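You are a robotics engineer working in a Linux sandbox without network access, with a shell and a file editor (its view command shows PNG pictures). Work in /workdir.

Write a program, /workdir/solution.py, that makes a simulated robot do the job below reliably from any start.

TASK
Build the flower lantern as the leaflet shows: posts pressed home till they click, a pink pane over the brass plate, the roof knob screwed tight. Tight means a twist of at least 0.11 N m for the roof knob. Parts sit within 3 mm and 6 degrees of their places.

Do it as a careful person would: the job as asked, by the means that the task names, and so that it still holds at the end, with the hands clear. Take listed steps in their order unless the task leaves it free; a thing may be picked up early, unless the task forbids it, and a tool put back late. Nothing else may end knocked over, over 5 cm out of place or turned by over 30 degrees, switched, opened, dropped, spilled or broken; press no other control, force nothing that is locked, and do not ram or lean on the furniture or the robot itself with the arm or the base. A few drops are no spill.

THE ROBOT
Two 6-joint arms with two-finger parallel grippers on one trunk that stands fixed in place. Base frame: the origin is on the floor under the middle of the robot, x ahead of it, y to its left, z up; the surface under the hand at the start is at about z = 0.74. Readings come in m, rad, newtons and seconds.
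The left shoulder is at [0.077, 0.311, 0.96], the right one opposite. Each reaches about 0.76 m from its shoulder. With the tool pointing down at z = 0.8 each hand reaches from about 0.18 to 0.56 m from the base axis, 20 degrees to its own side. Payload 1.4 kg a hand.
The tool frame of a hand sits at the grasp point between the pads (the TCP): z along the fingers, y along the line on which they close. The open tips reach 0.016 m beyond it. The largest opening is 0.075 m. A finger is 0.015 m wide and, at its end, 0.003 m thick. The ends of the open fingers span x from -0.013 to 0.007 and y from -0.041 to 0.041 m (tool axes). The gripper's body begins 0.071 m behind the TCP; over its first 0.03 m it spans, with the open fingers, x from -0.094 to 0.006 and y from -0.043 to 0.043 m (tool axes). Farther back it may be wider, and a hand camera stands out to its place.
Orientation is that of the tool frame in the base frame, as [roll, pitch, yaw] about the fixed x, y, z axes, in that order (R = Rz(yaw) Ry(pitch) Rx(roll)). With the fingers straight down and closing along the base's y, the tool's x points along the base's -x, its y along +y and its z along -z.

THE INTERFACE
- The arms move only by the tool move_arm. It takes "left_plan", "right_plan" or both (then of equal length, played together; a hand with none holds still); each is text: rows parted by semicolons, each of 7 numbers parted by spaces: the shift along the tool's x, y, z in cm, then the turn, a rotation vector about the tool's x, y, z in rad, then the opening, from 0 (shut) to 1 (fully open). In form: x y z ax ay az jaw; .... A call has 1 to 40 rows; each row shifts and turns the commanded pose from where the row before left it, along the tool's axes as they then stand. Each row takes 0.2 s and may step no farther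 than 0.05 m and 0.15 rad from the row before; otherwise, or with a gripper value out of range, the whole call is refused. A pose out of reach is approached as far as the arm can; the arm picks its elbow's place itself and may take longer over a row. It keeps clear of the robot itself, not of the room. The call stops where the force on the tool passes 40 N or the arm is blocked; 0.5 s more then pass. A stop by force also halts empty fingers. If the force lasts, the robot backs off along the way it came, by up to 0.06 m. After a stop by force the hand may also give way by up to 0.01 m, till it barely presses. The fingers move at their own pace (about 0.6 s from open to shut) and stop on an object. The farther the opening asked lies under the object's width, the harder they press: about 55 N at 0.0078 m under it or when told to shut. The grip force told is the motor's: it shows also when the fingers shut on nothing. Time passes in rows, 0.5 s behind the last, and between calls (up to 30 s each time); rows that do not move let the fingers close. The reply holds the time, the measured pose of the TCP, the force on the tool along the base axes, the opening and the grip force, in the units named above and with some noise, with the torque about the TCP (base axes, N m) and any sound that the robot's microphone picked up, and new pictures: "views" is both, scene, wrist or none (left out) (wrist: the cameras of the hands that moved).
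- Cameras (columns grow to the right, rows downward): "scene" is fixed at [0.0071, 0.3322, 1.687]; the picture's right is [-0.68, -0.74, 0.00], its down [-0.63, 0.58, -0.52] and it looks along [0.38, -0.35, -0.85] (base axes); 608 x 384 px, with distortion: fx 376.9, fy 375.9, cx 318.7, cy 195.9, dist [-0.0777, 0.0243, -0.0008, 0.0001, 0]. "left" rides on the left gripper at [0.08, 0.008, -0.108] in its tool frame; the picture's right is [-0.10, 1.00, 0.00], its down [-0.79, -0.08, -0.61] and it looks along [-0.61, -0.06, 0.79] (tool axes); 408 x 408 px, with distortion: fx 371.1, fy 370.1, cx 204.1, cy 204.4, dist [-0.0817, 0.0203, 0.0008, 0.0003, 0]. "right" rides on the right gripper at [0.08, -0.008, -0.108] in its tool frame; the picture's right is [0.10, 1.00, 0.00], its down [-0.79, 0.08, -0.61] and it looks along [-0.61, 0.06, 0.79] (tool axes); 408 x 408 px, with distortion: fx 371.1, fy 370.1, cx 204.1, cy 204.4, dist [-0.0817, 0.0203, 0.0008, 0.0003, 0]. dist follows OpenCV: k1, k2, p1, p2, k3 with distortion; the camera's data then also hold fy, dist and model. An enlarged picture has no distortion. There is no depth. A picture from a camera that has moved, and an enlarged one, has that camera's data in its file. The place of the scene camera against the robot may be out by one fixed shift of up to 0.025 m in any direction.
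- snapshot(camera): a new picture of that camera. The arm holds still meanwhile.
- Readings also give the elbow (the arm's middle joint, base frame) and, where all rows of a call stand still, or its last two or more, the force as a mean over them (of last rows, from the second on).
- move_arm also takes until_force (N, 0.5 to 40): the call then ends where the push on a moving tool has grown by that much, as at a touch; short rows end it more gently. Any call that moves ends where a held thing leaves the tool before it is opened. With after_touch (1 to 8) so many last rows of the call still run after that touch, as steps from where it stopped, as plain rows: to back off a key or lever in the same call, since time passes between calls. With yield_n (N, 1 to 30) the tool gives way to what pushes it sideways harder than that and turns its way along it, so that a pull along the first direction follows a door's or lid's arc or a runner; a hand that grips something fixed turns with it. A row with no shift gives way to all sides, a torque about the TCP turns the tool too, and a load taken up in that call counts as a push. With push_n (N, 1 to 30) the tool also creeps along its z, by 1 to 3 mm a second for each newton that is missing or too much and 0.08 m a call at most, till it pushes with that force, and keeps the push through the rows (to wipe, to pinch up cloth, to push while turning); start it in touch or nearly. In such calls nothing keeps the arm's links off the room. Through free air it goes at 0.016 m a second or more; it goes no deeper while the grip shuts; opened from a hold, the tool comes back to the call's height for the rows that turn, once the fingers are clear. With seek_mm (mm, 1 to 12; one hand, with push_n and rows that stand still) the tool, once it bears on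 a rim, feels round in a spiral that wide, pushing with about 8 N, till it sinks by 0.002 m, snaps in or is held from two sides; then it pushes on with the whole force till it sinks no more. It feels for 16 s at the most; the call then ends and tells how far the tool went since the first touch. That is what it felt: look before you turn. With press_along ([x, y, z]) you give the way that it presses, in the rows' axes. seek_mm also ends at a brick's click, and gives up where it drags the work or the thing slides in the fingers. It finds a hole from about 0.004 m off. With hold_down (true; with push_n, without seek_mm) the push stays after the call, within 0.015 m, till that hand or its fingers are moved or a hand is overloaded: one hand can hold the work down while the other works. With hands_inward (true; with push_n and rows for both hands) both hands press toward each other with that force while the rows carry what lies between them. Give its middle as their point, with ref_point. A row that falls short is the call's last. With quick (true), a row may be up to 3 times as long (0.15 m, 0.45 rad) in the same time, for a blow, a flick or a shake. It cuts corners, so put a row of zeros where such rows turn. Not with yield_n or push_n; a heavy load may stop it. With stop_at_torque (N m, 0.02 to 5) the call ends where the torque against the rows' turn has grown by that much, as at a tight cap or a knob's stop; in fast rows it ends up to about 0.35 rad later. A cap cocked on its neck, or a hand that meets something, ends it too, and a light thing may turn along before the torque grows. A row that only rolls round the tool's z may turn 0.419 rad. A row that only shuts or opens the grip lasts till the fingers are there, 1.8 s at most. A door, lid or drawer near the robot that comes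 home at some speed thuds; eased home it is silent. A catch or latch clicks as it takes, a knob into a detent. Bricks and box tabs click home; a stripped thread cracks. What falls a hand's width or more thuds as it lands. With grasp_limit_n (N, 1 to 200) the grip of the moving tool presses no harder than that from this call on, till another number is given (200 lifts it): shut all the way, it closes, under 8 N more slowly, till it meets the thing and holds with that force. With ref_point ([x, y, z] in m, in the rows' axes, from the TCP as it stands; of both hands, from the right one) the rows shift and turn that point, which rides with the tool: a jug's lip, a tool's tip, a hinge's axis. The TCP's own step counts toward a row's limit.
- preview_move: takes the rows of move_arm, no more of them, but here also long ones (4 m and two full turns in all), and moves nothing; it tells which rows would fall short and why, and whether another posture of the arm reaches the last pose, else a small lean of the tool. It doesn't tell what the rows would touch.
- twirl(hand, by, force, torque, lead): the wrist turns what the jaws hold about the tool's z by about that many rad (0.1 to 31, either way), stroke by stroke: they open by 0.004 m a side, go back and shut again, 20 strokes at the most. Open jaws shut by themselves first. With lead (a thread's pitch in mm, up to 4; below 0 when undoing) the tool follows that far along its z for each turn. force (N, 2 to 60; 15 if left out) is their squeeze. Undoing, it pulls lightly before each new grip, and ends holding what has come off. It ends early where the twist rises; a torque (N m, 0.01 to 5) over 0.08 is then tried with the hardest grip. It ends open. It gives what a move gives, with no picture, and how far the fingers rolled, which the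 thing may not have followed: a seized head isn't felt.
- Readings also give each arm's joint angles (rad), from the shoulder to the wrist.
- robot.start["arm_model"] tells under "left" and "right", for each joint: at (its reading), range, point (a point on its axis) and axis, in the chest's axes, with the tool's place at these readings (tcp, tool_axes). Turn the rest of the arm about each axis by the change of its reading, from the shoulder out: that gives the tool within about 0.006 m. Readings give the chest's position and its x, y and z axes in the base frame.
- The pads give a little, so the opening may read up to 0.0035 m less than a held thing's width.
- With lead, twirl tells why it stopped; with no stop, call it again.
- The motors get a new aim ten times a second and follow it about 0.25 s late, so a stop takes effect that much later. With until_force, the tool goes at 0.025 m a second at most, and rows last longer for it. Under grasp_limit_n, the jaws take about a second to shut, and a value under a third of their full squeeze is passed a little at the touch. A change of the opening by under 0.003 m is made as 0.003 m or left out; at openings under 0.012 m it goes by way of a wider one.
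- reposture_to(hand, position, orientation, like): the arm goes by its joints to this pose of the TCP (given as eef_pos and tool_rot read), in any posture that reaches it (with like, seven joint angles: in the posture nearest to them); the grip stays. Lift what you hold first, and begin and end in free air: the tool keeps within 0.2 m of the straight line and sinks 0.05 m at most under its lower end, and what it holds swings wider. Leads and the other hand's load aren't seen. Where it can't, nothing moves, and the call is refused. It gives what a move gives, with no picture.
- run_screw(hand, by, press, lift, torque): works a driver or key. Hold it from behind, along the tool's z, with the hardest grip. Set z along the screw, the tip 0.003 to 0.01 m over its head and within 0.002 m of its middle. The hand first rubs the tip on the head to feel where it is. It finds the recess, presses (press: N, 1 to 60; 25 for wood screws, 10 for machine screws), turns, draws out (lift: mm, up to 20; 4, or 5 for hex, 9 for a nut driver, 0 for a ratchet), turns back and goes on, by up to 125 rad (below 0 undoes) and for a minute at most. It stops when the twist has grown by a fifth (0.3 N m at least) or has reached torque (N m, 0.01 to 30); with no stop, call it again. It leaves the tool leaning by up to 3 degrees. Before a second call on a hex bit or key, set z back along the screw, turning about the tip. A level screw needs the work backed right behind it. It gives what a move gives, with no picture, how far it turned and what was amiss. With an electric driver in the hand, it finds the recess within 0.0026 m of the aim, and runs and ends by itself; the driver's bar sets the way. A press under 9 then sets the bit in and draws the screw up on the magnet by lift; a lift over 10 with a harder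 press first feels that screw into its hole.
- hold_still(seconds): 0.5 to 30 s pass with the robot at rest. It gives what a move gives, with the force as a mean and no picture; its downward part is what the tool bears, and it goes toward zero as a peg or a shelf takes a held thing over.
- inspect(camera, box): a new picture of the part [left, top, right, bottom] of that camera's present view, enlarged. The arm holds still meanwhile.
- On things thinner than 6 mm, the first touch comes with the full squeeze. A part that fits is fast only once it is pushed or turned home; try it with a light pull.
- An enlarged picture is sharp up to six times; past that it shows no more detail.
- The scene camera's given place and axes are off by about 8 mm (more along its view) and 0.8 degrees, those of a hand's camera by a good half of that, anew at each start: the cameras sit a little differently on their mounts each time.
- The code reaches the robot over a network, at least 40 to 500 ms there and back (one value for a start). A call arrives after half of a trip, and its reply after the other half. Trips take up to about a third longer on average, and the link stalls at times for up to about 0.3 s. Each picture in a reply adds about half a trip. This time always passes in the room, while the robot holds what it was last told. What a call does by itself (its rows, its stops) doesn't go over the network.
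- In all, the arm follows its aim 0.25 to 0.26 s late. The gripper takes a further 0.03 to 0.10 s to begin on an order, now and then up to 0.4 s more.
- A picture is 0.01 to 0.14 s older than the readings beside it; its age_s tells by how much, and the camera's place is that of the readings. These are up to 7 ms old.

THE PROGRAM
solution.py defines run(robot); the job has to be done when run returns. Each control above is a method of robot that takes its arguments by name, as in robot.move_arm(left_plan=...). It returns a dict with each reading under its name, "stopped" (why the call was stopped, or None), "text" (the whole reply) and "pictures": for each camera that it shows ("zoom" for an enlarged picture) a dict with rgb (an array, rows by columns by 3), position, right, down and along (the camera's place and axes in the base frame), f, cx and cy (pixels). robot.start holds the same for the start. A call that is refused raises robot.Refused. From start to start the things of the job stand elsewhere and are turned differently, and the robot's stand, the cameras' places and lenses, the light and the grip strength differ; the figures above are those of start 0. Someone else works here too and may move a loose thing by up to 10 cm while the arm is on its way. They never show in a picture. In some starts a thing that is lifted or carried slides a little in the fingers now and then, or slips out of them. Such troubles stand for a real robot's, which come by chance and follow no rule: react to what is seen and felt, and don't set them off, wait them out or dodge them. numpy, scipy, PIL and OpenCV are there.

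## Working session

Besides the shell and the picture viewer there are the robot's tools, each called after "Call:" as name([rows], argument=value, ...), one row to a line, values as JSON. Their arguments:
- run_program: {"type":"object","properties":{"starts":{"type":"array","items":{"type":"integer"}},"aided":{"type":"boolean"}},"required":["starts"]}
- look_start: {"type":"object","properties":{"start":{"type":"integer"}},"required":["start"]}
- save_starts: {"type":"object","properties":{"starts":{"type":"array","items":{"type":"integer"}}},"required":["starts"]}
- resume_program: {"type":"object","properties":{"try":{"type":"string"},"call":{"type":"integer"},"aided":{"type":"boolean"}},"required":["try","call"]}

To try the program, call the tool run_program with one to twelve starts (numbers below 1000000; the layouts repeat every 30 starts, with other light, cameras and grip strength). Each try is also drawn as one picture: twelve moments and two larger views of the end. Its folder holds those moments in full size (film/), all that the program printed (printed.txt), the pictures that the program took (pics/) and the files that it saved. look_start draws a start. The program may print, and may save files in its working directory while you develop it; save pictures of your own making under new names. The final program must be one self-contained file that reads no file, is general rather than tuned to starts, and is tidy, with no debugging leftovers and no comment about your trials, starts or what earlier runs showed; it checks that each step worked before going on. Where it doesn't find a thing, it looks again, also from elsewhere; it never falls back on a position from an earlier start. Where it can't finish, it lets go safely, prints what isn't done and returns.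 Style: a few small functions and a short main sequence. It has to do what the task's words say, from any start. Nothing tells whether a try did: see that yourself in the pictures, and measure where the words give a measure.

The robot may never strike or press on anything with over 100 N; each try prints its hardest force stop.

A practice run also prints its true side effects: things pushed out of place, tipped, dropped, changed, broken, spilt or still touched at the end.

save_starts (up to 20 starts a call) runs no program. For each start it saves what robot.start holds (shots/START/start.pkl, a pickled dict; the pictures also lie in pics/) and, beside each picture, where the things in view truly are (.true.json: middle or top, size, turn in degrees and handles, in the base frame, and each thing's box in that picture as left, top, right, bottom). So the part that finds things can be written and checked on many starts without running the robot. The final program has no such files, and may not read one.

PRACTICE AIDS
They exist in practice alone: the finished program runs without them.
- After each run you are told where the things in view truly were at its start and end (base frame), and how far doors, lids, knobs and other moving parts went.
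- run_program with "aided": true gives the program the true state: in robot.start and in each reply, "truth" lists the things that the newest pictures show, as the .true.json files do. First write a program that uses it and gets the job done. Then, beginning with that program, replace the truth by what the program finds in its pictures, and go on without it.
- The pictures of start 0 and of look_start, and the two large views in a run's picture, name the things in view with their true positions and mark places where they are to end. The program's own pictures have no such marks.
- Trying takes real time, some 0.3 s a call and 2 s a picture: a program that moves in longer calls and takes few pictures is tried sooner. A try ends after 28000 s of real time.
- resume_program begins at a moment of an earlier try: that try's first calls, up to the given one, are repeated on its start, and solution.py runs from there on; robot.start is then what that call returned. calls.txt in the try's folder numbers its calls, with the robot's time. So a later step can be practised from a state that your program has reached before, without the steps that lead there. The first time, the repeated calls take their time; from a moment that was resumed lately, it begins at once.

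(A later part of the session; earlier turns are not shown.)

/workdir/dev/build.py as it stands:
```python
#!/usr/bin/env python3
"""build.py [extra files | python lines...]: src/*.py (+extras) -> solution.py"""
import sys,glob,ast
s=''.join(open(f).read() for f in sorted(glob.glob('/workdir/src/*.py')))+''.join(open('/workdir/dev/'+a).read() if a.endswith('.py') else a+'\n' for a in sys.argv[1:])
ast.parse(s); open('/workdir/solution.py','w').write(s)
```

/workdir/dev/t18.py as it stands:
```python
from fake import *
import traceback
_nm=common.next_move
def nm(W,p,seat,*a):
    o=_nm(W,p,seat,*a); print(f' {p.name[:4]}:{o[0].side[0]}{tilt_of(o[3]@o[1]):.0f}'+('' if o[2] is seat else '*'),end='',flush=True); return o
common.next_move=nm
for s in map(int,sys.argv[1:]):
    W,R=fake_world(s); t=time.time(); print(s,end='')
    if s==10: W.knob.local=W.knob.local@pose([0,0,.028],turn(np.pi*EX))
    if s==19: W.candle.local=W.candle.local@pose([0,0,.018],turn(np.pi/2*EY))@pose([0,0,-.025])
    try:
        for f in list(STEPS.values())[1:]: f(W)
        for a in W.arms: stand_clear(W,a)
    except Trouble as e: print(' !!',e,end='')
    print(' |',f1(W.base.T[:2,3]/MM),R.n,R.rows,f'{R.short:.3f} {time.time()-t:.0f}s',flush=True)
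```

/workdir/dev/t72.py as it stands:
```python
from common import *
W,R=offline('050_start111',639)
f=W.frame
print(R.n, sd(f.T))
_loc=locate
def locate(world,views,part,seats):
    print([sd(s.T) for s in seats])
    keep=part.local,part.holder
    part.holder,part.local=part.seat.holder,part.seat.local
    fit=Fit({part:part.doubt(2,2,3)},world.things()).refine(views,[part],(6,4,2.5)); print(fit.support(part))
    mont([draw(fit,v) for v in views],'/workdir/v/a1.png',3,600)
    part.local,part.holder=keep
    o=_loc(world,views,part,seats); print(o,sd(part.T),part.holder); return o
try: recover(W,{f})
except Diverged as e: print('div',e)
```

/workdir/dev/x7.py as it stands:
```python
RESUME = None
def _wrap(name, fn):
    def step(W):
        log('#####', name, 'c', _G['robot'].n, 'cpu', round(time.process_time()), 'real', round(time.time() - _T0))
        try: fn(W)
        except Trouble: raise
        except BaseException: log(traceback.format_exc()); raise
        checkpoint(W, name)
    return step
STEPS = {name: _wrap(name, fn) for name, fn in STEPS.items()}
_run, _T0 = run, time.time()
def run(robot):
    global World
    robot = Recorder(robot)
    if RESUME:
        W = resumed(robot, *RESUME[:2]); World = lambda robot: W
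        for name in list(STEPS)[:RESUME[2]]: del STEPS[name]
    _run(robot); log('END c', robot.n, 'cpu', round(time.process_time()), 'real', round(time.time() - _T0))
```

View /workdir/v/a1.png

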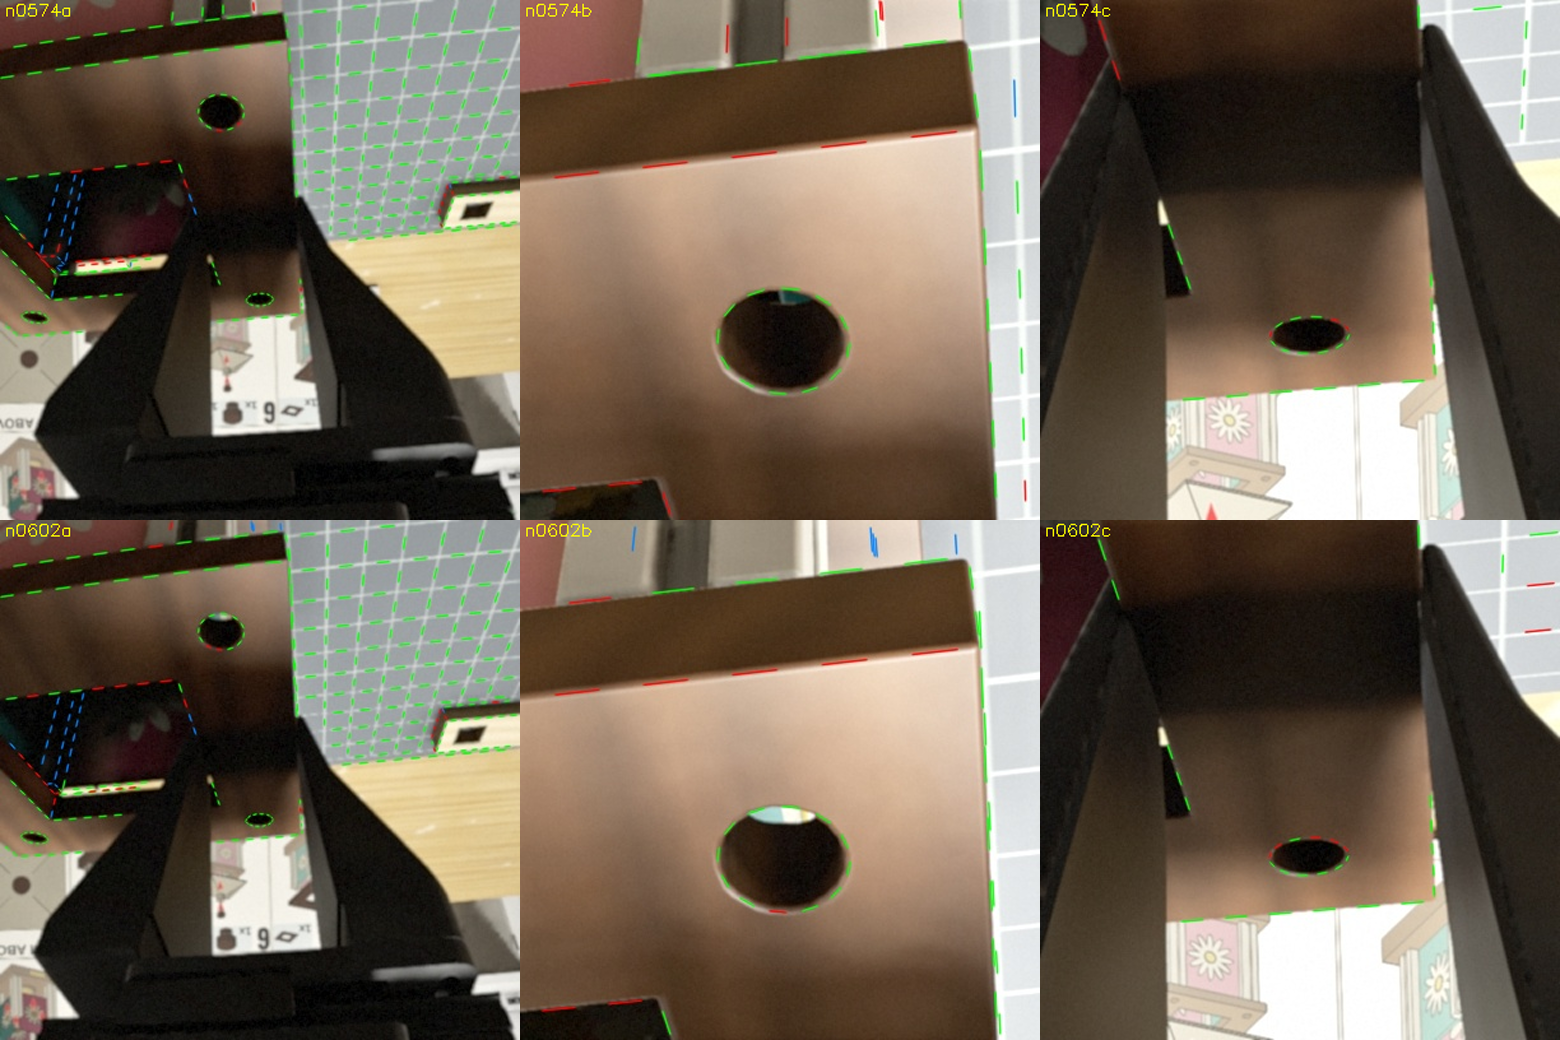

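```bash
cd /workdir/dev; sed -i 's/^try: recover/import common; common.locate=locate\ntry: recover/' t72.py; python3 t72.py
```

```text
639 -52.7,275.6,19.3,0.0,-0.1,22.6
['-52.7,275.6,19.3,0.0,-0.1,22.6']
(5, 5)
(np.float64(0.8155271342365114), np.float64(1.5155271342365113)) -54.8,275.8,0.0,-0.0,-0.1,22.5 None
```

View /workdir/v/a1.png

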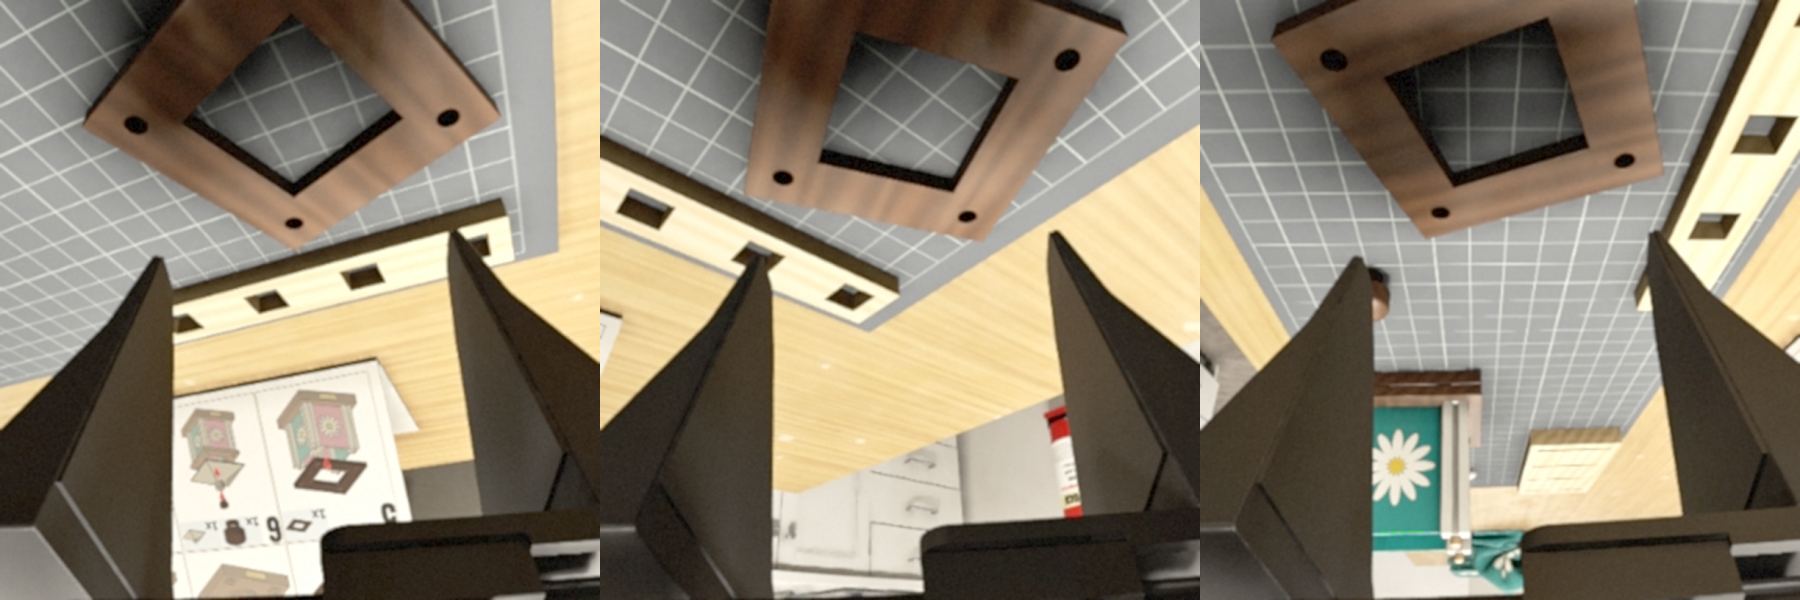

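```bash
cd /workdir/dev; for r in ../runs/050_start1*; do echo "== $r $(grep -c aligned $r/log.txt) aligns; $(tail -1 $r/log.txt)"; grep SAID $r/log.txt | cut -c1-150; done; ./around 050_start102 "does not sit" 22 14 | cut -c1-200
```

```text
== ../runs/050_start102 14 aligns; END c 700 cpu 268 real 3273
  SAID Trying again, as the post does not sit in its place. c 145
  SAID The lantern is built. c 698
== ../runs/050_start103 13 aligns; END c 741 cpu 396 real 3509
  SAID Trying again, as the cup is not where it was. c 39
  SAID The lantern is built. c 739
== ../runs/050_start105 16 aligns; END c 717 cpu 263 real 3168
  SAID The lantern is built. c 715
== ../runs/050_start106 15 aligns; END c 766 cpu 318 real 3421
  SAID Trying again, as the roof is not where it was. c 585
  SAID The lantern is built. c 764
== ../runs/050_start107 13 aligns; END c 656 cpu 319 real 3007
  SAID The lantern is built. c 654
== ../runs/050_start108 13 aligns; END c 640 cpu 342 real 3208
  SAID The lantern is built. c 638
== ../runs/050_start110 15 aligns; END c 691 cpu 268 real 3224
  SAID Trying again, as the roof is not where it was. c 545
  SAID The lantern is built. c 689
== ../runs/050_start111 14 aligns; END c 792 cpu 373 real 3230
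  SAID Trying again, as the candle is not where it was. c 81
  SAID Trying again, as the left arm found no free way. c 254
  SAID Trying again, as the frame slipped out of the fingers. c 639
  SAID Trying again, as the knob or the roof has come out of its place. c 695
  SAID Trying again, as the knob or the roof has come out of its place. c 727
  SAID Trying again, as the knob or the roof has come out of its place. c 758
  SAID Stopped, as the knob or the roof has come out of its place. Not done: knob. c 790
== ../runs/050_start112 15 aligns; END c 723 cpu 306 real 3129
  SAID Trying again, as the post does not sit in its place. c 165
  SAID The lantern is built. c 721
== ../runs/050_start114 19 aligns; END c 696 cpu 290 real 3068
  SAID Trying again, as the frame did not go into its place. c 687
  SAID Trying again, as no arm can bring the frame to its place. c 694
  SAID Trying again, as no arm can bring the frame to its place. c 694
  SAID Trying again, as no arm can bring the frame to its place. c 694
  SAID Stopped, as no arm can bring the frame to its place. Not done: frame and roof, knob. c 694
== ../runs/050_start115 18 aligns; END c 792 cpu 293 real 3354
  SAID The lantern is built. c 790
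== ../runs/050_start117 14 aligns; END c 725 cpu 269 real 3032
  SAID The lantern is built. c 723
  settled base .80 -.4,0,.4,.1,.2,0
  FINAL base 0,.4,0,0,0,-.2
##### posts c 122 cpu 171 real 1238
== post c 122 t 213.8
  chose right  tilt 50.0 -6.9,0,71.6 headings 0,-.2
  n0123 pick r board 38/42  .7,-1.4,.7,.2,.1,0
  settled post .89 -.9,.2,0,0,0,-.8
  n0127 pick r board 46/47  1.2,-.1,.2,0,.1,-.1
  SHIFTED -1.1,-.3,-.2,-.3,.1,0
  picked True .0192 -.8,0,1.0,-.2,.1,.2
  n0132 watch r board 109/115  1.1,0,.3,-.1,.1,.1 | base 12/12 0,0,0,0,0,-.1 | post 51/73 0,-.1,0,-.1,0,0
  n0136 watch r board 156/165  .3,-.1,0,0,0,0 | base 27/35 -.1,-.1,0,0,0,-.1 | post 69/99 -.1,0,-.1,0,.1,0
  settled base .71 0,0,0,0,0,0
  aligned .2,.2,11.7,-.1,.1,.3 -3.1,-.6,1.8
  pushed 5 3.9,.3,9.8,-.3,-.7,.3 -2.5,-.8,.7
  pushed 5 3.7,-.5,7.8,-.4,-.6,.2 .7,-.1,-2.7
  pushed 5 6.4,-.3,-1.3,-.6,-1.3,.3 -6.8,-.5,14.3
  n0141 watch r board 102/109  -1.0,0,-.1,0,-.2,0 | base 25/30 .2,0,0,0,0,.1 | post 37/64 0,.2,0,.2,0,0
  entered 6.8,.4,-.2,0,-1.5,.1 -6.8,-.5,14.3
  sunk 6.8,.4,-.2,0,-1.5,.1 -6.8,-.5,14.3
  n0145 release r board 121/137  .7,-.3,.2,0,.1,.1 | base 36/38 -.1,.2,0,0,0,-.1
  settled post .78 -1.8,.1,-.1,.1,1.4,.2
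  SAID Trying again, as the post does not sit in its place. c 145
  FIND ['post'] c 145
  settled post .88 -5.5,-.2,.2,0,0,-.3
  settled post .23 -4.2,-1.4,0,0,-.7,1.1
  settled post .89 .2,-.2,1.1,.1,0,.1
  settled post .68 0,.1,-.4,.1,0,4.2
  settled post .35 -.8,4.4,-4.2,3.7,3.2,1.2
  settled post .34 -17.0,-72.5,-62.9,45.9,-1.4,-.6
  settled post .90 -80.0,-110.3,17.1,0,0,89.7
  settled post .63 -80.0,-110.3,26.9,.1,0,-.6
  located post lead .70 1.06 3 on base -80.0,-110.3,70.1 lean 0 yaw 89.7
##### posts c 153 cpu 183 real 1354
== post c 153 t 260.8
  FINAL post -.2,-.2,1.1,0,-.1,0
  chose right  tilt 15.0 0,2.3,59.3 headings -.3,-.3
```

```bash
cd /workdir/dev; ./around 050_start111 "no free way" 8 16 | cut -c1-200; echo; ./around 050_start112 "does not sit" 16 14 | cut -c1-200
```

```text
  settled post .92 1.1,-2.3,1.2,0,.5,89.0
== post c 246 t 378.5
  chose left  tilt 20.0 -3.1,0,73.4 headings 0,-90.1
  n0248 pick l board 103/109  .4,-.7,-.3,.1,.1,0
  settled post .90 -.3,-.2,.1,.1,-.3,.1
  n0251 pick l board 81/90  .7,-1.5,-1.0,.2,0,.2
  SHIFTED -1.9,.5,.5,.5,.5,0
  picked True .0191 -.7,0,-.9,.4,.5,-.3
  SAID Trying again, as the left arm found no free way. c 254
##### posts c 254 cpu 199 real 1710
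== post c 254 t 391.0
  FINAL post .1,-.1,.1,0,0,0
== post c 254 t 391.0
  chose left REST tilt 19.5 -2.7,0,74.5 headings .2,.2
  n0256 watch l board 190/192  1.3,.2,.3,.1,.3,.2 | base 0/0 0,0,0,0,0,0 | post 65/107 -.1,0,0,0,.1,.1
  pushed 5 -.3,-.5,-1.0,.1,.2,.1 -3.5,1.5,6.7
  sunk -.3,-.5,-1.0,.1,.2,.1 -3.5,1.5,6.7
  n0262 release l board 232/232  .1,1.3,.6,-.2,.1,-.1 | base 13/14 .1,0,0,0,0,0
  settled post .88 .1,.6,.8,0,0,.4
  chose right  tilt 20.0 -3.1,0,73.4 headings .3,-.1
  n0264 pick r board 222/222  .3,.4,-.2,0,0,-.1
  settled post .93 -.3,-.1,-.1,-.1,.4,-.6
  n0269 pick r board 147/149  .4,.3,.2,.1,0,-.1
  SHIFTED .6,-.1,-.1,0,-.1,0
  picked True .0191 .6,.3,-.1,.1,0,-.1

  picked True .0192 -.7,0,.1,-.5,0,.2
  n0146 watch r board 111/114  -.1,.7,-.2,-.1,0,.1 | base 8/8 0,0,0,0,0,0 | post 53/72 0,0,0,0,0,0
  n0151 watch r board 161/169  .2,0,0,0,0,0 | base 26/29 0,0,0,0,0,-.1 | post 64/100 -.1,0,-.1,0,.1,0
  settled base .81 0,0,0,0,0,0
  n0154 watch r board 156/167  0,-.6,0,.1,0,0 | base 22/29 0,0,0,0,0,0 | post 64/100 -.1,-.1,-.1,0,.1,0
  settled base .73 0,0,0,0,0,0
  aligned -.2,-.2,11.8,-.1,.1,0 -3.3,-2.0,1.3
  pushed 5 5.4,-.7,8.9,-.3,-.8,-.1 -2.6,-1.4,.9
  pushed 5 7.7,.1,8.6,-.2,-1.5,0 -1.5,-.7,1.7
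  pushed 5 7.0,-1.0,6.4,-.3,-1.2,-.3 1.1,.2,.2
  n0159 watch r board 111/113  -.4,-.1,-.1,0,-.1,0 | base 13/19 .2,-.1,0,0,0,.1 | post 35/67 -.1,.2,0,.2,.1,0
  entered 6.8,-.4,6.8,.2,-1.2,-.4 1.1,.2,.2
  pushed 5 9.9,-.3,-.8,.2,-1.8,-.2 -1.9,-1.0,4.6
  sunk 9.9,-.3,-.8,.2,-1.8,-.2 -1.9,-1.0,4.6
  n0165 release r board 115/120  0,-.2,-.1,0,0,.1 | base 18/28 -.2,.1,0,0,0,-.2
  settled post .84 -3.6,-.2,1.4,-.2,1.8,-.9
  SAID Trying again, as the post does not sit in its place. c 165
  FIND ['post'] c 165
  settled post .90 -6.0,-.3,0,.1,-.1,.8
  settled post .27 -8.2,0,0,-.1,-.3,.1
  settled post .92 .7,-.1,.9,.1,0,-.1
  settled post .73 .1,.1,-.4,.1,-.1,3.8
  settled post .38 1.4,-3.7,1.5,-2.9,1.9,-.8
  settled post .36 -16.4,-49.5,-24.8,90.6,.5,-1.5
  settled post .92 -79.7,-106.6,17.0,0,-.1,89.3
  settled post .65 -79.8,-106.5,26.8,.1,-.1,89.2
  located post lead .69 1.06 3 on base -79.8,-106.6,69.9 lean 0 yaw -.6
##### posts c 173 cpu 215 real 1440
== post c 173 t 298.2
  FINAL post .7,-.1,.9,.1,0,-.1
  chose right  tilt 15.0 -2.3,0,59.3 headings -.6,-.5
```

```bash
cd /workdir/dev; ./lg 050_start115 "==|aligned|pushed|entered|sunk|FINAL|SHIFTED|chose|went|gap|rolled" 200 150
```

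```text
(no output)
```

```bash
cd /workdir/dev; python3 t18.py 3 | tail -5; rm -rf ../src_051; cp -r ../src ../src_051; ./build.py dbg.py tr.py x7.py; awk 'length>130' ../src/*.py; df -h /workdir | tail -1
```

```text
3 cup:r10 cand:r20 knob:r10 base:r10 post:l40 post:l20 post:l30 post:l10 pane:r10 pane:r10 pane:r10 pane:r10 fram:l20 roof:r10 knob:r-0 | -125.0,-84.3 295 2106 0.000 22s
            poses = (hand_pose([x, side * y, z + up], side * yaw * DEG, tilt * DEG) for up in (0, 0.04) for tilt in range(0, 30, 5))
/dev/vda        252G   14G   69G  17% /
```

Call:
run_program(starts=[120,121,122,123,124,125,126,127,128,129,130,131], aided=true)

```text
start 120: the program ran to its end; ended at 1199 s after 727 calls; force stops 0; side effects: none; picture: runs/051_start120/film.png
truly, at the start (base frame, m): candle cup middle [0.41, 0.149, 0.758], turned -1.0 degrees; battery candle middle [0.332, -0.229, 0.778], turned -48.0 degrees; flower pane middle [0.536, -0.252, 0.797], turned 0.0 degrees; flower pane middle [0.536, -0.312, 0.797], turned 0.0 degrees; flower pane middle [0.536, -0.432, 0.797], turned 0.0 degrees; flower pane middle [0.536, -0.372, 0.797], turned 0.0 degrees; top frame middle [0.419, 0.28, 0.753], turned 48.0 degrees; lantern roof middle [0.338, -0.39, 0.783], turned -120.0 degrees; lantern post middle [0.553, 0.23, 0.807], turned -90.0 degrees; lantern post middle [0.553, 0.17, 0.807], turned -90.0 degrees; lantern post middle [0.553, 0.11, 0.807], turned -90.0 degrees; lantern post middle [0.553, 0.05, 0.807], turned -90.0 degrees; roof knob middle [0.627, -0.238, 0.754], turned -126.0 degrees; lantern base middle [0.493, -0.1, 0.763], turned -90.0 degrees; work board middle [0.448, -0.1, 0.753], turned -90.0 degrees
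truly, at the end (base frame, m): flower pane middle [0.405, -0.119, 0.821], turned 89.0 degrees; flower pane middle [0.36, -0.163, 0.821], turned -1.0 degrees; flower pane middle [0.315, -0.118, 0.821], turned 89.0 degrees; top frame middle [0.36, -0.118, 0.878], turned 88.0 degrees; lantern roof middle [0.36, -0.118, 0.911], turned -93.0 degrees; lantern post middle [0.315, -0.073, 0.821], turned 179.0 degrees; lantern post middle [0.314, -0.163, 0.821], turned 179.0 degrees; lantern post middle [0.404, -0.164, 0.821], turned -90.0 degrees; roof knob middle [0.36, -0.118, 0.952], turned 53.0 degrees; lantern base middle [0.36, -0.118, 0.763], turned -91.0 degrees; work board middle [0.448, -0.1, 0.753], turned -90.0 degrees
Trying again, as the cup slipped out of the fingers.
The lantern is built.

start 121: the program ran to its end; ended at 1151 s after 680 calls; force stops 0; side effects: none; picture: runs/051_start121/film.png
truly, at the start (base frame, m): candle cup middle [0.607, -0.073, 0.756], turned -61.0 degrees; battery candle middle [0.328, -0.216, 0.778], turned -164.0 degrees; flower pane middle [0.536, -0.252, 0.797], turned 0.0 degrees; flower pane middle [0.536, -0.312, 0.797], turned 0.0 degrees; flower pane middle [0.536, -0.432, 0.797], turned 0.0 degrees; flower pane middle [0.536, -0.372, 0.797], turned 0.0 degrees; top frame middle [0.361, 0.099, 0.753], turned -159.0 degrees; lantern roof middle [0.368, -0.341, 0.783], turned -84.0 degrees; lantern post middle [0.553, 0.23, 0.807], turned -90.0 degrees; lantern post middle [0.553, 0.17, 0.807], turned -90.0 degrees; lantern post middle [0.553, 0.11, 0.807], turned -90.0 degrees; lantern post middle [0.553, 0.05, 0.807], turned -90.0 degrees; roof knob middle [0.313, -0.092, 0.762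], turned -133.0 degrees; work board middle [0.448, -0.1, 0.753], turned -90.0 degrees; lantern base middle [0.493, -0.1, 0.763], turned -90.0 degrees; lantern leaflet middle [0.759, -0.18, 0.873], turned -93.0 degrees
truly, at the end (base frame, m): flower pane middle [0.371, -0.064, 0.821], turned 0.0 degrees; lantern roof middle [0.37, -0.109, 0.911], turned -92.0 degrees; lantern post middle [0.325, -0.064, 0.821], turned -180.0 degrees; lantern post middle [0.325, -0.154, 0.821], turned -179.0 degrees; lantern post middle [0.415, -0.064, 0.821], turned -180.0 degrees; roof knob middle [0.37, -0.109, 0.952], turned -59.0 degrees; lantern base middle [0.37, -0.109, 0.763], turned -90.0 degrees; work board middle [0.448, -0.1, 0.753], turned -90.0 degrees
Trying again, as the knob is not where it was.
The lantern is built.

start 122: the program ran to its end; ended at 1482 s after 756 calls; force stops 0; side effects: none; picture: runs/051_start122/film.png
truly, at the start (base frame, m): candle cup middle [0.462, 0.228, 0.758], turned 154.0 degrees; battery candle middle [0.316, 0.151, 0.778], turned 46.0 degrees; flower pane middle [0.536, -0.052, 0.797], turned 0.0 degrees; flower pane middle [0.536, -0.112, 0.797], turned 0.0 degrees; flower pane middle [0.536, -0.232, 0.797], turned 0.0 degrees; flower pane middle [0.536, -0.172, 0.797], turned 0.0 degrees; top frame middle [0.439, 0.407, 0.753], turned -127.0 degrees; lantern roof middle [0.359, -0.249, 0.783], turned 128.0 degrees; lantern post middle [0.553, 0.43, 0.807], turned -90.0 degrees; lantern post middle [0.553, 0.37, 0.807], turned -90.0 degrees; lantern post middle [0.553, 0.31, 0.807], turned -90.0 degrees; lantern post middle [0.553, 0.25, 0.807], turned -90.0 degrees; roof knob middle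 [0.281, -0.096, 0.754], turned -101.0 degrees
truly, at the end (base frame, m): flower pane middle [0.372, -0.071, 0.821], turned 0.0 degrees; flower pane middle [0.37, -0.161, 0.821], turned -1.0 degrees; flower pane middle [0.326, -0.115, 0.821], turned 90.0 degrees; top frame middle [0.371, -0.116, 0.878], turned 179.0 degrees; lantern roof middle [0.371, -0.116, 0.911], turned 87.0 degrees; lantern post middle [0.326, -0.071, 0.821], turned 180.0 degrees; lantern post middle [0.326, -0.161, 0.821], turned -90.0 degrees; lantern post middle [0.416, -0.071, 0.821], turned -180.0 degrees; lantern post middle [0.416, -0.161, 0.821], turned -180.0 degrees; roof knob middle [0.371, -0.116, 0.952], turned -88.0 degrees; lantern base middle [0.371, -0.116, 0.763], turned -90.0 degrees
Trying again, as the left arm found no free way.
The lantern is built.

start 123: the program ran to its end; ended at 1104 s after 705 calls; force stops 0; side effects: none; picture: runs/051_start123/film.png
truly, at the start (base frame, m): candle cup middle [0.306, 0.11, 0.758], turned 66.0 degrees; battery candle middle [0.279, 0.191, 0.774], turned 122.0 degrees; flower pane middle [0.536, -0.262, 0.797], turned 0.0 degrees; flower pane middle [0.536, -0.382, 0.797], turned 0.0 degrees; flower pane middle [0.536, -0.322, 0.797], turned 0.0 degrees; top frame middle [0.441, 0.197, 0.753], turned -8.0 degrees; lantern roof middle [0.34, -0.39, 0.783], turned 116.0 degrees; lantern post middle [0.553, 0.28, 0.807], turned -90.0 degrees; lantern post middle [0.553, 0.22, 0.807], turned -90.0 degrees; lantern post middle [0.553, 0.16, 0.807], turned -90.0 degrees; lantern post middle [0.553, 0.1, 0.807], turned -90.0 degrees; roof knob middle [0.353, -0.245, 0.762], turned 142.0 degrees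; lantern base middle [0.493, -0.05, 0.763], turned -90.0 degrees; work board middle [0.448, -0.05, 0.753], turned -90.0 degrees
truly, at the end (base frame, m): flower pane middle [0.415, -0.135, 0.821], turned 88.0 degrees; flower pane middle [0.369, -0.179, 0.821], turned -1.0 degrees; flower pane middle [0.325, -0.133, 0.821], turned 88.0 degrees; top frame middle [0.37, -0.134, 0.878], turned -2.0 degrees; lantern roof middle [0.37, -0.134, 0.911], turned 86.0 degrees; lantern post middle [0.326, -0.088, 0.821], turned 179.0 degrees; lantern post middle [0.324, -0.178, 0.821], turned 178.0 degrees; lantern post middle [0.414, -0.18, 0.821], turned 179.0 degrees; roof knob middle [0.37, -0.134, 0.952], turned -176.0 degrees; lantern base middle [0.37, -0.134, 0.763], turned -92.0 degrees
The lantern is built.

start 124: the program ran to its end; ended at 1219 s after 706 calls; force stops 0; side effects: none; picture: runs/051_start124/film.png
truly, at the start (base frame, m): candle cup middle [0.357, 0.071, 0.758], turned 157.0 degrees; battery candle middle [0.503, 0.356, 0.778], turned -146.0 degrees; flower pane middle [0.536, -0.152, 0.797], turned 0.0 degrees; flower pane middle [0.536, -0.212, 0.797], turned 0.0 degrees; flower pane middle [0.536, -0.332, 0.797], turned 0.0 degrees; flower pane middle [0.536, -0.272, 0.797], turned 0.0 degrees; top frame middle [0.35, 0.334, 0.753], turned 138.0 degrees; lantern roof middle [0.33, -0.275, 0.783], turned 171.0 degrees; lantern post middle [0.553, 0.33, 0.807], turned -90.0 degrees; lantern post middle [0.553, 0.27, 0.807], turned -90.0 degrees; lantern post middle [0.553, 0.21, 0.807], turned -90.0 degrees; lantern post middle [0.553, 0.15, 0.807], turned -90.0 degrees
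truly, at the end (base frame, m): flower pane middle [0.413, -0.128, 0.821], turned 91.0 degrees; flower pane middle [0.369, -0.174, 0.821], turned 2.0 degrees; flower pane middle [0.323, -0.129, 0.821], turned 91.0 degrees; top frame middle [0.368, -0.129, 0.878], turned 90.0 degrees; lantern roof middle [0.368, -0.128, 0.911], turned 179.0 degrees; lantern post middle [0.322, -0.084, 0.821], turned -177.0 degrees; lantern post middle [0.324, -0.174, 0.821], turned -179.0 degrees; lantern post middle [0.414, -0.173, 0.821], turned -179.0 degrees; roof knob middle [0.368, -0.128, 0.952], turned -14.0 degrees; lantern base middle [0.368, -0.129, 0.763], turned -89.0 degrees
The lantern is built.

start 125: the program ran to its end; ended at 1260 s after 764 calls; force stops 0; side effects: none; picture: runs/051_start125/film.png
truly, at the start (base frame, m): candle cup middle [0.398, 0.126, 0.758], turned -94.0 degrees; battery candle middle [0.34, -0.217, 0.778], turned -84.0 degrees; flower pane middle [0.536, -0.202, 0.797], turned 0.0 degrees; flower pane middle [0.536, -0.262, 0.797], turned 0.0 degrees; flower pane middle [0.536, -0.382, 0.797], turned 0.0 degrees; flower pane middle [0.536, -0.322, 0.797], turned 0.0 degrees; top frame middle [0.378, 0.281, 0.753], turned -37.0 degrees; lantern roof middle [0.363, -0.362, 0.783], turned 100.0 degrees; lantern post middle [0.553, 0.28, 0.807], turned -90.0 degrees; lantern post middle [0.553, 0.22, 0.807], turned -90.0 degrees; lantern post middle [0.553, 0.16, 0.807], turned -90.0 degrees; lantern post middle [0.553, 0.1, 0.807], turned -90.0 degrees; roof knob middle [0.613, -0.191, 0.754], turned 24.0 degrees; lantern base middle [0.493, -0.05, 0.763], turned -90.0 degrees; work board middle [0.448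, -0.05, 0.753], turned -90.0 degrees
truly, at the end (base frame, m): flower pane middle [0.415, -0.132, 0.821], turned 88.0 degrees; flower pane middle [0.369, -0.175, 0.821], turned -2.0 degrees; flower pane middle [0.325, -0.129, 0.821], turned 88.0 degrees; top frame middle [0.369, -0.131, 0.878], turned -3.0 degrees; lantern roof middle [0.369, -0.131, 0.911], turned 86.0 degrees; lantern post middle [0.326, -0.084, 0.821], turned 178.0 degrees; lantern post middle [0.323, -0.174, 0.821], turned 179.0 degrees; lantern post middle [0.413, -0.177, 0.821], turned 178.0 degrees; roof knob middle [0.369, -0.131, 0.952], turned 67.0 degrees; lantern base middle [0.37, -0.131, 0.763], turned -92.0 degrees
Trying again, as the left arm found no free way.
The lantern is built.

start 126: the program ran to its end; ended at 1287 s after 758 calls; force stops 0; side effects: none; picture: runs/051_start126/film.png
truly, at the start (base frame, m): candle cup middle [0.379, -0.097, 0.758], turned 136.0 degrees; battery candle middle [0.262, 0.27, 0.778], turned -67.0 degrees; flower pane middle [0.486, -0.102, 0.797], turned 0.0 degrees; flower pane middle [0.486, -0.162, 0.797], turned 0.0 degrees; flower pane middle [0.486, -0.282, 0.797], turned 0.0 degrees; flower pane middle [0.486, -0.222, 0.797], turned 0.0 degrees; top frame middle [0.329, 0.414, 0.753], turned -8.0 degrees; lantern roof middle [0.28, -0.24, 0.783], turned -6.0 degrees; lantern post middle [0.503, 0.38, 0.807], turned -90.0 degrees; lantern post middle [0.503, 0.32, 0.807], turned -90.0 degrees; lantern post middle [0.503, 0.26, 0.807], turned -90.0 degrees; lantern post middle [0.503, 0.2, 0.807], turned -90.0 degrees; roof knob middle [0.298, -0.069, 0.762], turned 174.0 degrees; lantern base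 middle [0.443, 0.05, 0.763], turned -90.0 degrees; work board middle [0.398, 0.05, 0.753], turned -90.0 degrees; lantern leaflet middle [0.695, 0.069, 0.873], turned -85.0 degrees
truly, at the end (base frame, m): battery candle middle [0.318, -0.051, 0.806], turned -83.0 degrees; flower pane middle [0.319, -0.008, 0.821], turned 0.0 degrees; flower pane middle [0.318, -0.098, 0.821], turned -1.0 degrees; flower pane middle [0.273, -0.052, 0.821], turned 89.0 degrees; top frame middle [0.318, -0.052, 0.878], turned -91.0 degrees; lantern roof middle [0.318, -0.052, 0.911], turned -3.0 degrees; lantern post middle [0.274, -0.007, 0.821], turned 179.0 degrees; lantern post middle [0.273, -0.097, 0.821], turned -180.0 degrees; lantern post middle [0.364, -0.008, 0.821], turned -90.0 degrees; lantern post middle [0.363, -0.098, 0.821], turned -180.0 degrees; roof knob middle [0.318, -0.052, 0.952], turned 157.0 degrees; lantern base middle [0.318, -0.052, 0.763], turned -91.0 degrees
Trying again, as the cup is not where it was.
The lantern is built.

start 127: the program ran to its end; ended at 1048 s after 705 calls; force stops 0; side effects: none; picture: runs/051_start127/film.png
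truly, at the start (base frame, m): candle cup middle [0.287, -0.165, 0.758], turned -165.0 degrees; battery candle middle [0.409, -0.193, 0.778], turned -116.0 degrees; flower pane middle [0.486, -0.202, 0.797], turned 0.0 degrees; flower pane middle [0.486, -0.262, 0.797], turned 0.0 degrees; flower pane middle [0.486, -0.382, 0.797], turned 0.0 degrees; flower pane middle [0.486, -0.322, 0.797], turned 0.0 degrees; top frame middle [0.395, 0.207, 0.753], turned -1.0 degrees; lantern roof middle [0.302, -0.409, 0.783], turned 128.0 degrees; lantern post middle [0.503, 0.28, 0.807], turned -90.0 degrees; lantern post middle [0.503, 0.22, 0.807], turned -90.0 degrees; lantern post middle [0.503, 0.16, 0.807], turned -90.0 degrees; lantern post middle [0.503, 0.1, 0.807], turned -90.0 degrees; roof knob middle [0.281, 0.105, 0.762], turned -96.0 degrees; work board middle [0.398, -0.05, 0.753], turned -90.0 degrees; lantern base middle [0.443, -0.05, 0.763], turned -90.0 degrees
truly, at the end (base frame, m): battery candle middle [0.318, -0.044, 0.806], turned -88.0 degrees; flower pane middle [0.321, 0.002, 0.821], turned -2.0 degrees; flower pane middle [0.317, -0.088, 0.821], turned -2.0 degrees; flower pane middle [0.274, -0.041, 0.821], turned 88.0 degrees; top frame middle [0.319, -0.044, 0.878], turned -92.0 degrees; lantern roof middle [0.319, -0.044, 0.911], turned -94.0 degrees; lantern post middle [0.275, 0.003, 0.821], turned 178.0 degrees; lantern post middle [0.272, -0.087, 0.821], turned 178.0 degrees; lantern post middle [0.365, 0.0, 0.821], turned -92.0 degrees; lantern post middle [0.362, -0.09, 0.821], turned -92.0 degrees; roof knob middle [0.319, -0.044, 0.952], turned -24.0 degrees; lantern base middle [0.319, -0.043, 0.763], turned -92.0 degrees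; work board middle [0.398, -0.05, 0.753], turned -90.0 degrees
The lantern is built.

start 128: the program ran to its end; ended at 1145 s after 672 calls; force stops 0; side effects: none; picture: runs/051_start128/film.png
truly, at the start (base frame, m): candle cup middle [0.377, -0.038, 0.758], turned 8.0 degrees; battery candle middle [0.51, 0.174, 0.778], turned 6.0 degrees; flower pane middle [0.536, -0.201, 0.797], turned 0.0 degrees; flower pane middle [0.536, -0.261, 0.797], turned 0.0 degrees; flower pane middle [0.536, -0.381, 0.797], turned 0.0 degrees; flower pane middle [0.536, -0.321, 0.797], turned 0.0 degrees; top frame middle [0.341, 0.229, 0.753], turned 44.0 degrees; lantern roof middle [0.354, -0.347, 0.783], turned 147.0 degrees; lantern post middle [0.553, 0.28, 0.807], turned -90.0 degrees; lantern post middle [0.553, 0.22, 0.807], turned -90.0 degrees; lantern post middle [0.553, 0.16, 0.807], turned -90.0 degrees; lantern post middle [0.553, 0.1, 0.807], turned -90.0 degrees; roof knob middle [0.328, 0.03, 0.762], turned 11.0 degrees
truly, at the end (base frame, m): flower pane middle [0.413, -0.151, 0.821], turned 91.0 degrees; flower pane middle [0.369, -0.196, 0.821], turned 0.0 degrees; flower pane middle [0.323, -0.151, 0.821], turned 90.0 degrees; top frame middle [0.368, -0.152, 0.878], turned 89.0 degrees; lantern roof middle [0.368, -0.152, 0.911], turned 178.0 degrees; lantern post middle [0.323, -0.106, 0.821], turned 180.0 degrees; lantern post middle [0.323, -0.196, 0.821], turned 180.0 degrees; lantern post middle [0.413, -0.197, 0.821], turned 179.0 degrees; roof knob middle [0.368, -0.152, 0.952], turned 85.0 degrees; lantern base middle [0.368, -0.152, 0.763], turned -90.0 degrees
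Trying again, as the cup is not where it was.
The lantern is built.

start 129: the program ran to its end; ended at 1102 s after 692 calls; force stops 0; side effects: none; picture: runs/051_start129/film.png
truly, at the start (base frame, m): candle cup middle [0.302, -0.145, 0.758], turned -21.0 degrees; flower pane middle [0.486, -0.202, 0.797], turned 0.0 degrees; flower pane middle [0.486, -0.262, 0.797], turned 0.0 degrees; flower pane middle [0.486, -0.382, 0.797], turned 0.0 degrees; flower pane middle [0.486, -0.322, 0.797], turned 0.0 degrees; top frame middle [0.383, 0.316, 0.753], turned 3.0 degrees; lantern roof middle [0.325, -0.372, 0.783], turned -104.0 degrees; lantern post middle [0.503, 0.28, 0.807], turned -90.0 degrees; lantern post middle [0.503, 0.22, 0.807], turned -90.0 degrees; lantern post middle [0.503, 0.16, 0.807], turned -90.0 degrees; lantern post middle [0.503, 0.1, 0.807], turned -90.0 degrees; roof knob middle [0.45, -0.16, 0.762], turned -60.0 degrees; lantern base middle [0.443, -0.05, 0.763], turned -90.0 degrees; work board middle [0.398, -0.05, 0.753], turned -90.0 degrees
truly, at the end (base frame, m): battery candle middle [0.319, -0.05, 0.806], turned -82.0 degrees; flower pane middle [0.319, -0.004, 0.821], turned 0.0 degrees; flower pane middle [0.32, -0.095, 0.821], turned 0.0 degrees; flower pane middle [0.275, -0.05, 0.821], turned 90.0 degrees; top frame middle [0.32, -0.05, 0.878], turned -91.0 degrees; lantern roof middle [0.32, -0.05, 0.911], turned -92.0 degrees; lantern post middle [0.275, -0.004, 0.821], turned 180.0 degrees; lantern post middle [0.274, -0.094, 0.821], turned 179.0 degrees; lantern post middle [0.365, -0.005, 0.821], turned -91.0 degrees; lantern post middle [0.364, -0.095, 0.821], turned -180.0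 degrees; roof knob middle [0.32, -0.05, 0.952], turned -45.0 degrees; lantern base middle [0.319, -0.05, 0.763], turned -90.0 degrees; work board middle [0.398, -0.05, 0.753], turned -90.0 degrees
Trying again, as the frame slipped out of the fingers.
Trying again, as the frame slipped out of the fingers.
The lantern is built.

start 130: the program ran to its end; ended at 1256 s after 697 calls; force stops 0; side effects: none; picture: runs/051_start130/film.png
truly, at the start (base frame, m): candle cup middle [0.288, -0.077, 0.758], turned -70.0 degrees; flower pane middle [0.486, -0.252, 0.797], turned 0.0 degrees; flower pane middle [0.486, -0.312, 0.797], turned 0.0 degrees; flower pane middle [0.486, -0.432, 0.797], turned 0.0 degrees; flower pane middle [0.486, -0.372, 0.797], turned 0.0 degrees; top frame middle [0.304, 0.139, 0.753], turned 91.0 degrees; lantern roof middle [0.323, -0.273, 0.783], turned 143.0 degrees; lantern post middle [0.503, 0.23, 0.807], turned -90.0 degrees; lantern post middle [0.503, 0.17, 0.807], turned -90.0 degrees; lantern post middle [0.503, 0.11, 0.807], turned -90.0 degrees; lantern post middle [0.503, 0.05, 0.807], turned -90.0 degrees; roof knob middle [0.593, -0.188, 0.754], turned 170.0 degrees; work board middle [0.398, -0.1, 0.753], turned -90.0 degrees; lantern base middle [0.443, -0.1, 0.763], turned -90.0 degrees
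truly, at the end (base frame, m): battery candle middle [0.319, -0.074, 0.806], turned 125.0 degrees; flower pane middle [0.364, -0.073, 0.821], turned 92.0 degrees; flower pane middle [0.321, -0.12, 0.821], turned 2.0 degrees; flower pane middle [0.274, -0.076, 0.821], turned 92.0 degrees; top frame middle [0.319, -0.075, 0.878], turned 91.0 degrees; lantern roof middle [0.319, -0.075, 0.911], turned 180.0 degrees; lantern post middle [0.272, -0.031, 0.821], turned -178.0 degrees; lantern post middle [0.275, -0.121, 0.821], turned -178.0 degrees; lantern post middle [0.362, -0.028, 0.821], turned -178.0 degrees; lantern post middle [0.365, -0.118, 0.821], turned -178.0 degrees; roof knob middle [0.319, -0.075, 0.952], turned 31.0 degrees; work board middle [0.398, -0.1, 0.753], turned -90.0 degrees; lantern base middle [0.319, -0.074, 0.763], turned -88.0 degrees
The lantern is built.

start 131: the program ran to its end; ended at 1083 s after 723 calls; force stops 0; side effects: none; picture: runs/051_start131/film.png
truly, at the start (base frame, m): candle cup middle [0.308, 0.058, 0.758], turned 14.0 degrees; battery candle middle [0.265, 0.152, 0.778], turned 46.0 degrees; flower pane middle [0.486, -0.102, 0.797], turned 0.0 degrees; flower pane middle [0.486, -0.162, 0.797], turned 0.0 degrees; flower pane middle [0.486, -0.282, 0.797], turned 0.0 degrees; flower pane middle [0.486, -0.222, 0.797], turned 0.0 degrees; top frame middle [0.3, 0.293, 0.753], turned -158.0 degrees; lantern roof middle [0.299, -0.27, 0.783], turned 66.0 degrees; lantern post middle [0.503, 0.38, 0.807], turned -90.0 degrees; lantern post middle [0.503, 0.32, 0.807], turned -90.0 degrees; lantern post middle [0.503, 0.26, 0.807], turned -90.0 degrees; lantern post middle [0.503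, 0.2, 0.807], turned -90.0 degrees; roof knob middle [0.327, -0.004, 0.762], turned -118.0 degrees; lantern base middle [0.443, 0.05, 0.763], turned -90.0 degrees; work board middle [0.398, 0.05, 0.753], turned -90.0 degrees
truly, at the end (base frame, m): lantern roof middle [0.319, -0.049, 0.911], turned 177.0 degrees; lantern post middle [0.362, -0.094, 0.821], turned 180.0 degrees; roof knob middle [0.319, -0.049, 0.952], turned 58.0 degrees; lantern base middle [0.318, -0.048, 0.763], turned -91.0 degrees
The lantern is built.
```

```bash
cd /workdir/dev; diff -r ../src ../src_051 && echo same; for r in ../runs/051_start1*; do echo "== $r $(grep -c aligned $r/log.txt) aligns; $(tail -1 $r/log.txt)"; grep SAID $r/log.txt | cut -c1-150; grep rolled $r/log.txt | tail -2 | cut -c1-150; done; ls ../runs/051_start120 | grep -v '^n0'
```

```text
same
== ../runs/051_start120 17 aligns; END c 727 cpu 273 real 3311
  SAID Trying again, as the cup slipped out of the fingers. c 47
  SAID The lantern is built. c 725
  rolled -190.0 True [0.04, -0.06, -0.05] 2.2,1.0,0.4
  rolled -30.0 True [0.1, 0.03, 0.01] 3.0,2.4,2.4
== ../runs/051_start121 13 aligns; END c 680 cpu 271 real 3059
  SAID Trying again, as the knob is not where it was. c 103
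  SAID The lantern is built. c 678
  rolled -190.1 True [-0.03, -0.07, 0.02] -0.1,0.1,-0.3
  rolled -30.0 True [0.03, 0.04, 0.02] 2.7,3.0,3.1
== ../runs/051_start122 17 aligns; END c 756 cpu 261 real 3780
  SAID Trying again, as the left arm found no free way. c 353
  SAID The lantern is built. c 754
  rolled -190.2 True [0.0, -0.05, -0.06] 0.5,1.6,1.2
  rolled -30.0 True [0.08, -0.06, 0.05] -0.8,-0.6,0.7
== ../runs/051_start123 14 aligns; END c 705 cpu 248 real 3016
  SAID The lantern is built. c 703
  rolled -190.1 True [-0.01, 0.0, 0.02] -2.2,-0.6,-0.6
  rolled -30.0 True [0.08, -0.07, 0.0] 2.4,3.6,2.2
== ../runs/051_start124 14 aligns; END c 706 cpu 251 real 3198
  SAID The lantern is built. c 704
  rolled -190.0 True [-0.01, -0.1, -0.07] 3.8,1.7,2.3
  rolled -30.0 True [-0.02, -0.02, 0.05] -1.8,-0.6,-0.5
== ../runs/051_start125 16 aligns; END c 764 cpu 287 real 3352
  SAID Trying again, as the left arm found no free way. c 212
  SAID The lantern is built. c 762
  rolled -189.5 True [-0.02, -0.06, -0.06] -0.1,0.2,1.7
  rolled -30.0 True [0.01, 0.02, -0.1] 3.8,3.0,2.4
== ../runs/051_start126 17 aligns; END c 758 cpu 276 real 3460
  SAID Trying again, as the cup is not where it was. c 39
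  SAID The lantern is built. c 756
  rolled -190.2 True [0.02, -0.01, 0.01] 0.0,-0.5,0.3
  rolled -30.0 True [0.07, -0.03, 0.06] 1.8,2.4,1.9
== ../runs/051_start127 13 aligns; END c 705 cpu 255 real 2909
  SAID The lantern is built. c 703
  rolled -190.3 True [0.02, 0.03, 0.02] -0.1,1.8,0.3
  rolled -30.0 True [0.14, -0.01, 0.0] 2.7,4.1,2.5
== ../runs/051_start128 13 aligns; END c 672 cpu 258 real 3066
  SAID Trying again, as the cup is not where it was. c 39
  SAID The lantern is built. c 670
  rolled -189.4 True [0.06, -0.1, -0.02] 2.6,1.9,1.3
  rolled -30.0 True [0.07, -0.05, 0.0] 4.5,2.1,2.3
== ../runs/051_start129 13 aligns; END c 692 cpu 300 real 3012
  SAID Trying again, as the frame slipped out of the fingers. c 494
  SAID Trying again, as the frame slipped out of the fingers. c 511
  SAID The lantern is built. c 690
  rolled -189.9 True [-0.05, 0.03, -0.01] -0.8,0.8,-0.1
  rolled -30.0 True [0.12, 0.0, -0.03] 2.4,3.5,3.3
== ../runs/051_start130 13 aligns; END c 697 cpu 364 real 3374
  SAID The lantern is built. c 695
  rolled -190.3 True [-0.12, 0.13, -0.02] 4.5,4.3,3.2
  rolled -30.0 True [0.1, -0.04, -0.02] 2.1,2.7,2.3
== ../runs/051_start131 13 aligns; END c 723 cpu 274 real 3154
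  SAID The lantern is built. c 721
  rolled -190.2 True [-0.05, -0.02, -0.02] 0.6,1.0,0.0
  rolled -30.0 True [0.07, -0.06, 0.01] 2.9,3.2,2.4
calls.txt
film
film.png
log.txt
pics
printed.txt
rec.pkl
solution.py
states.pkl
```

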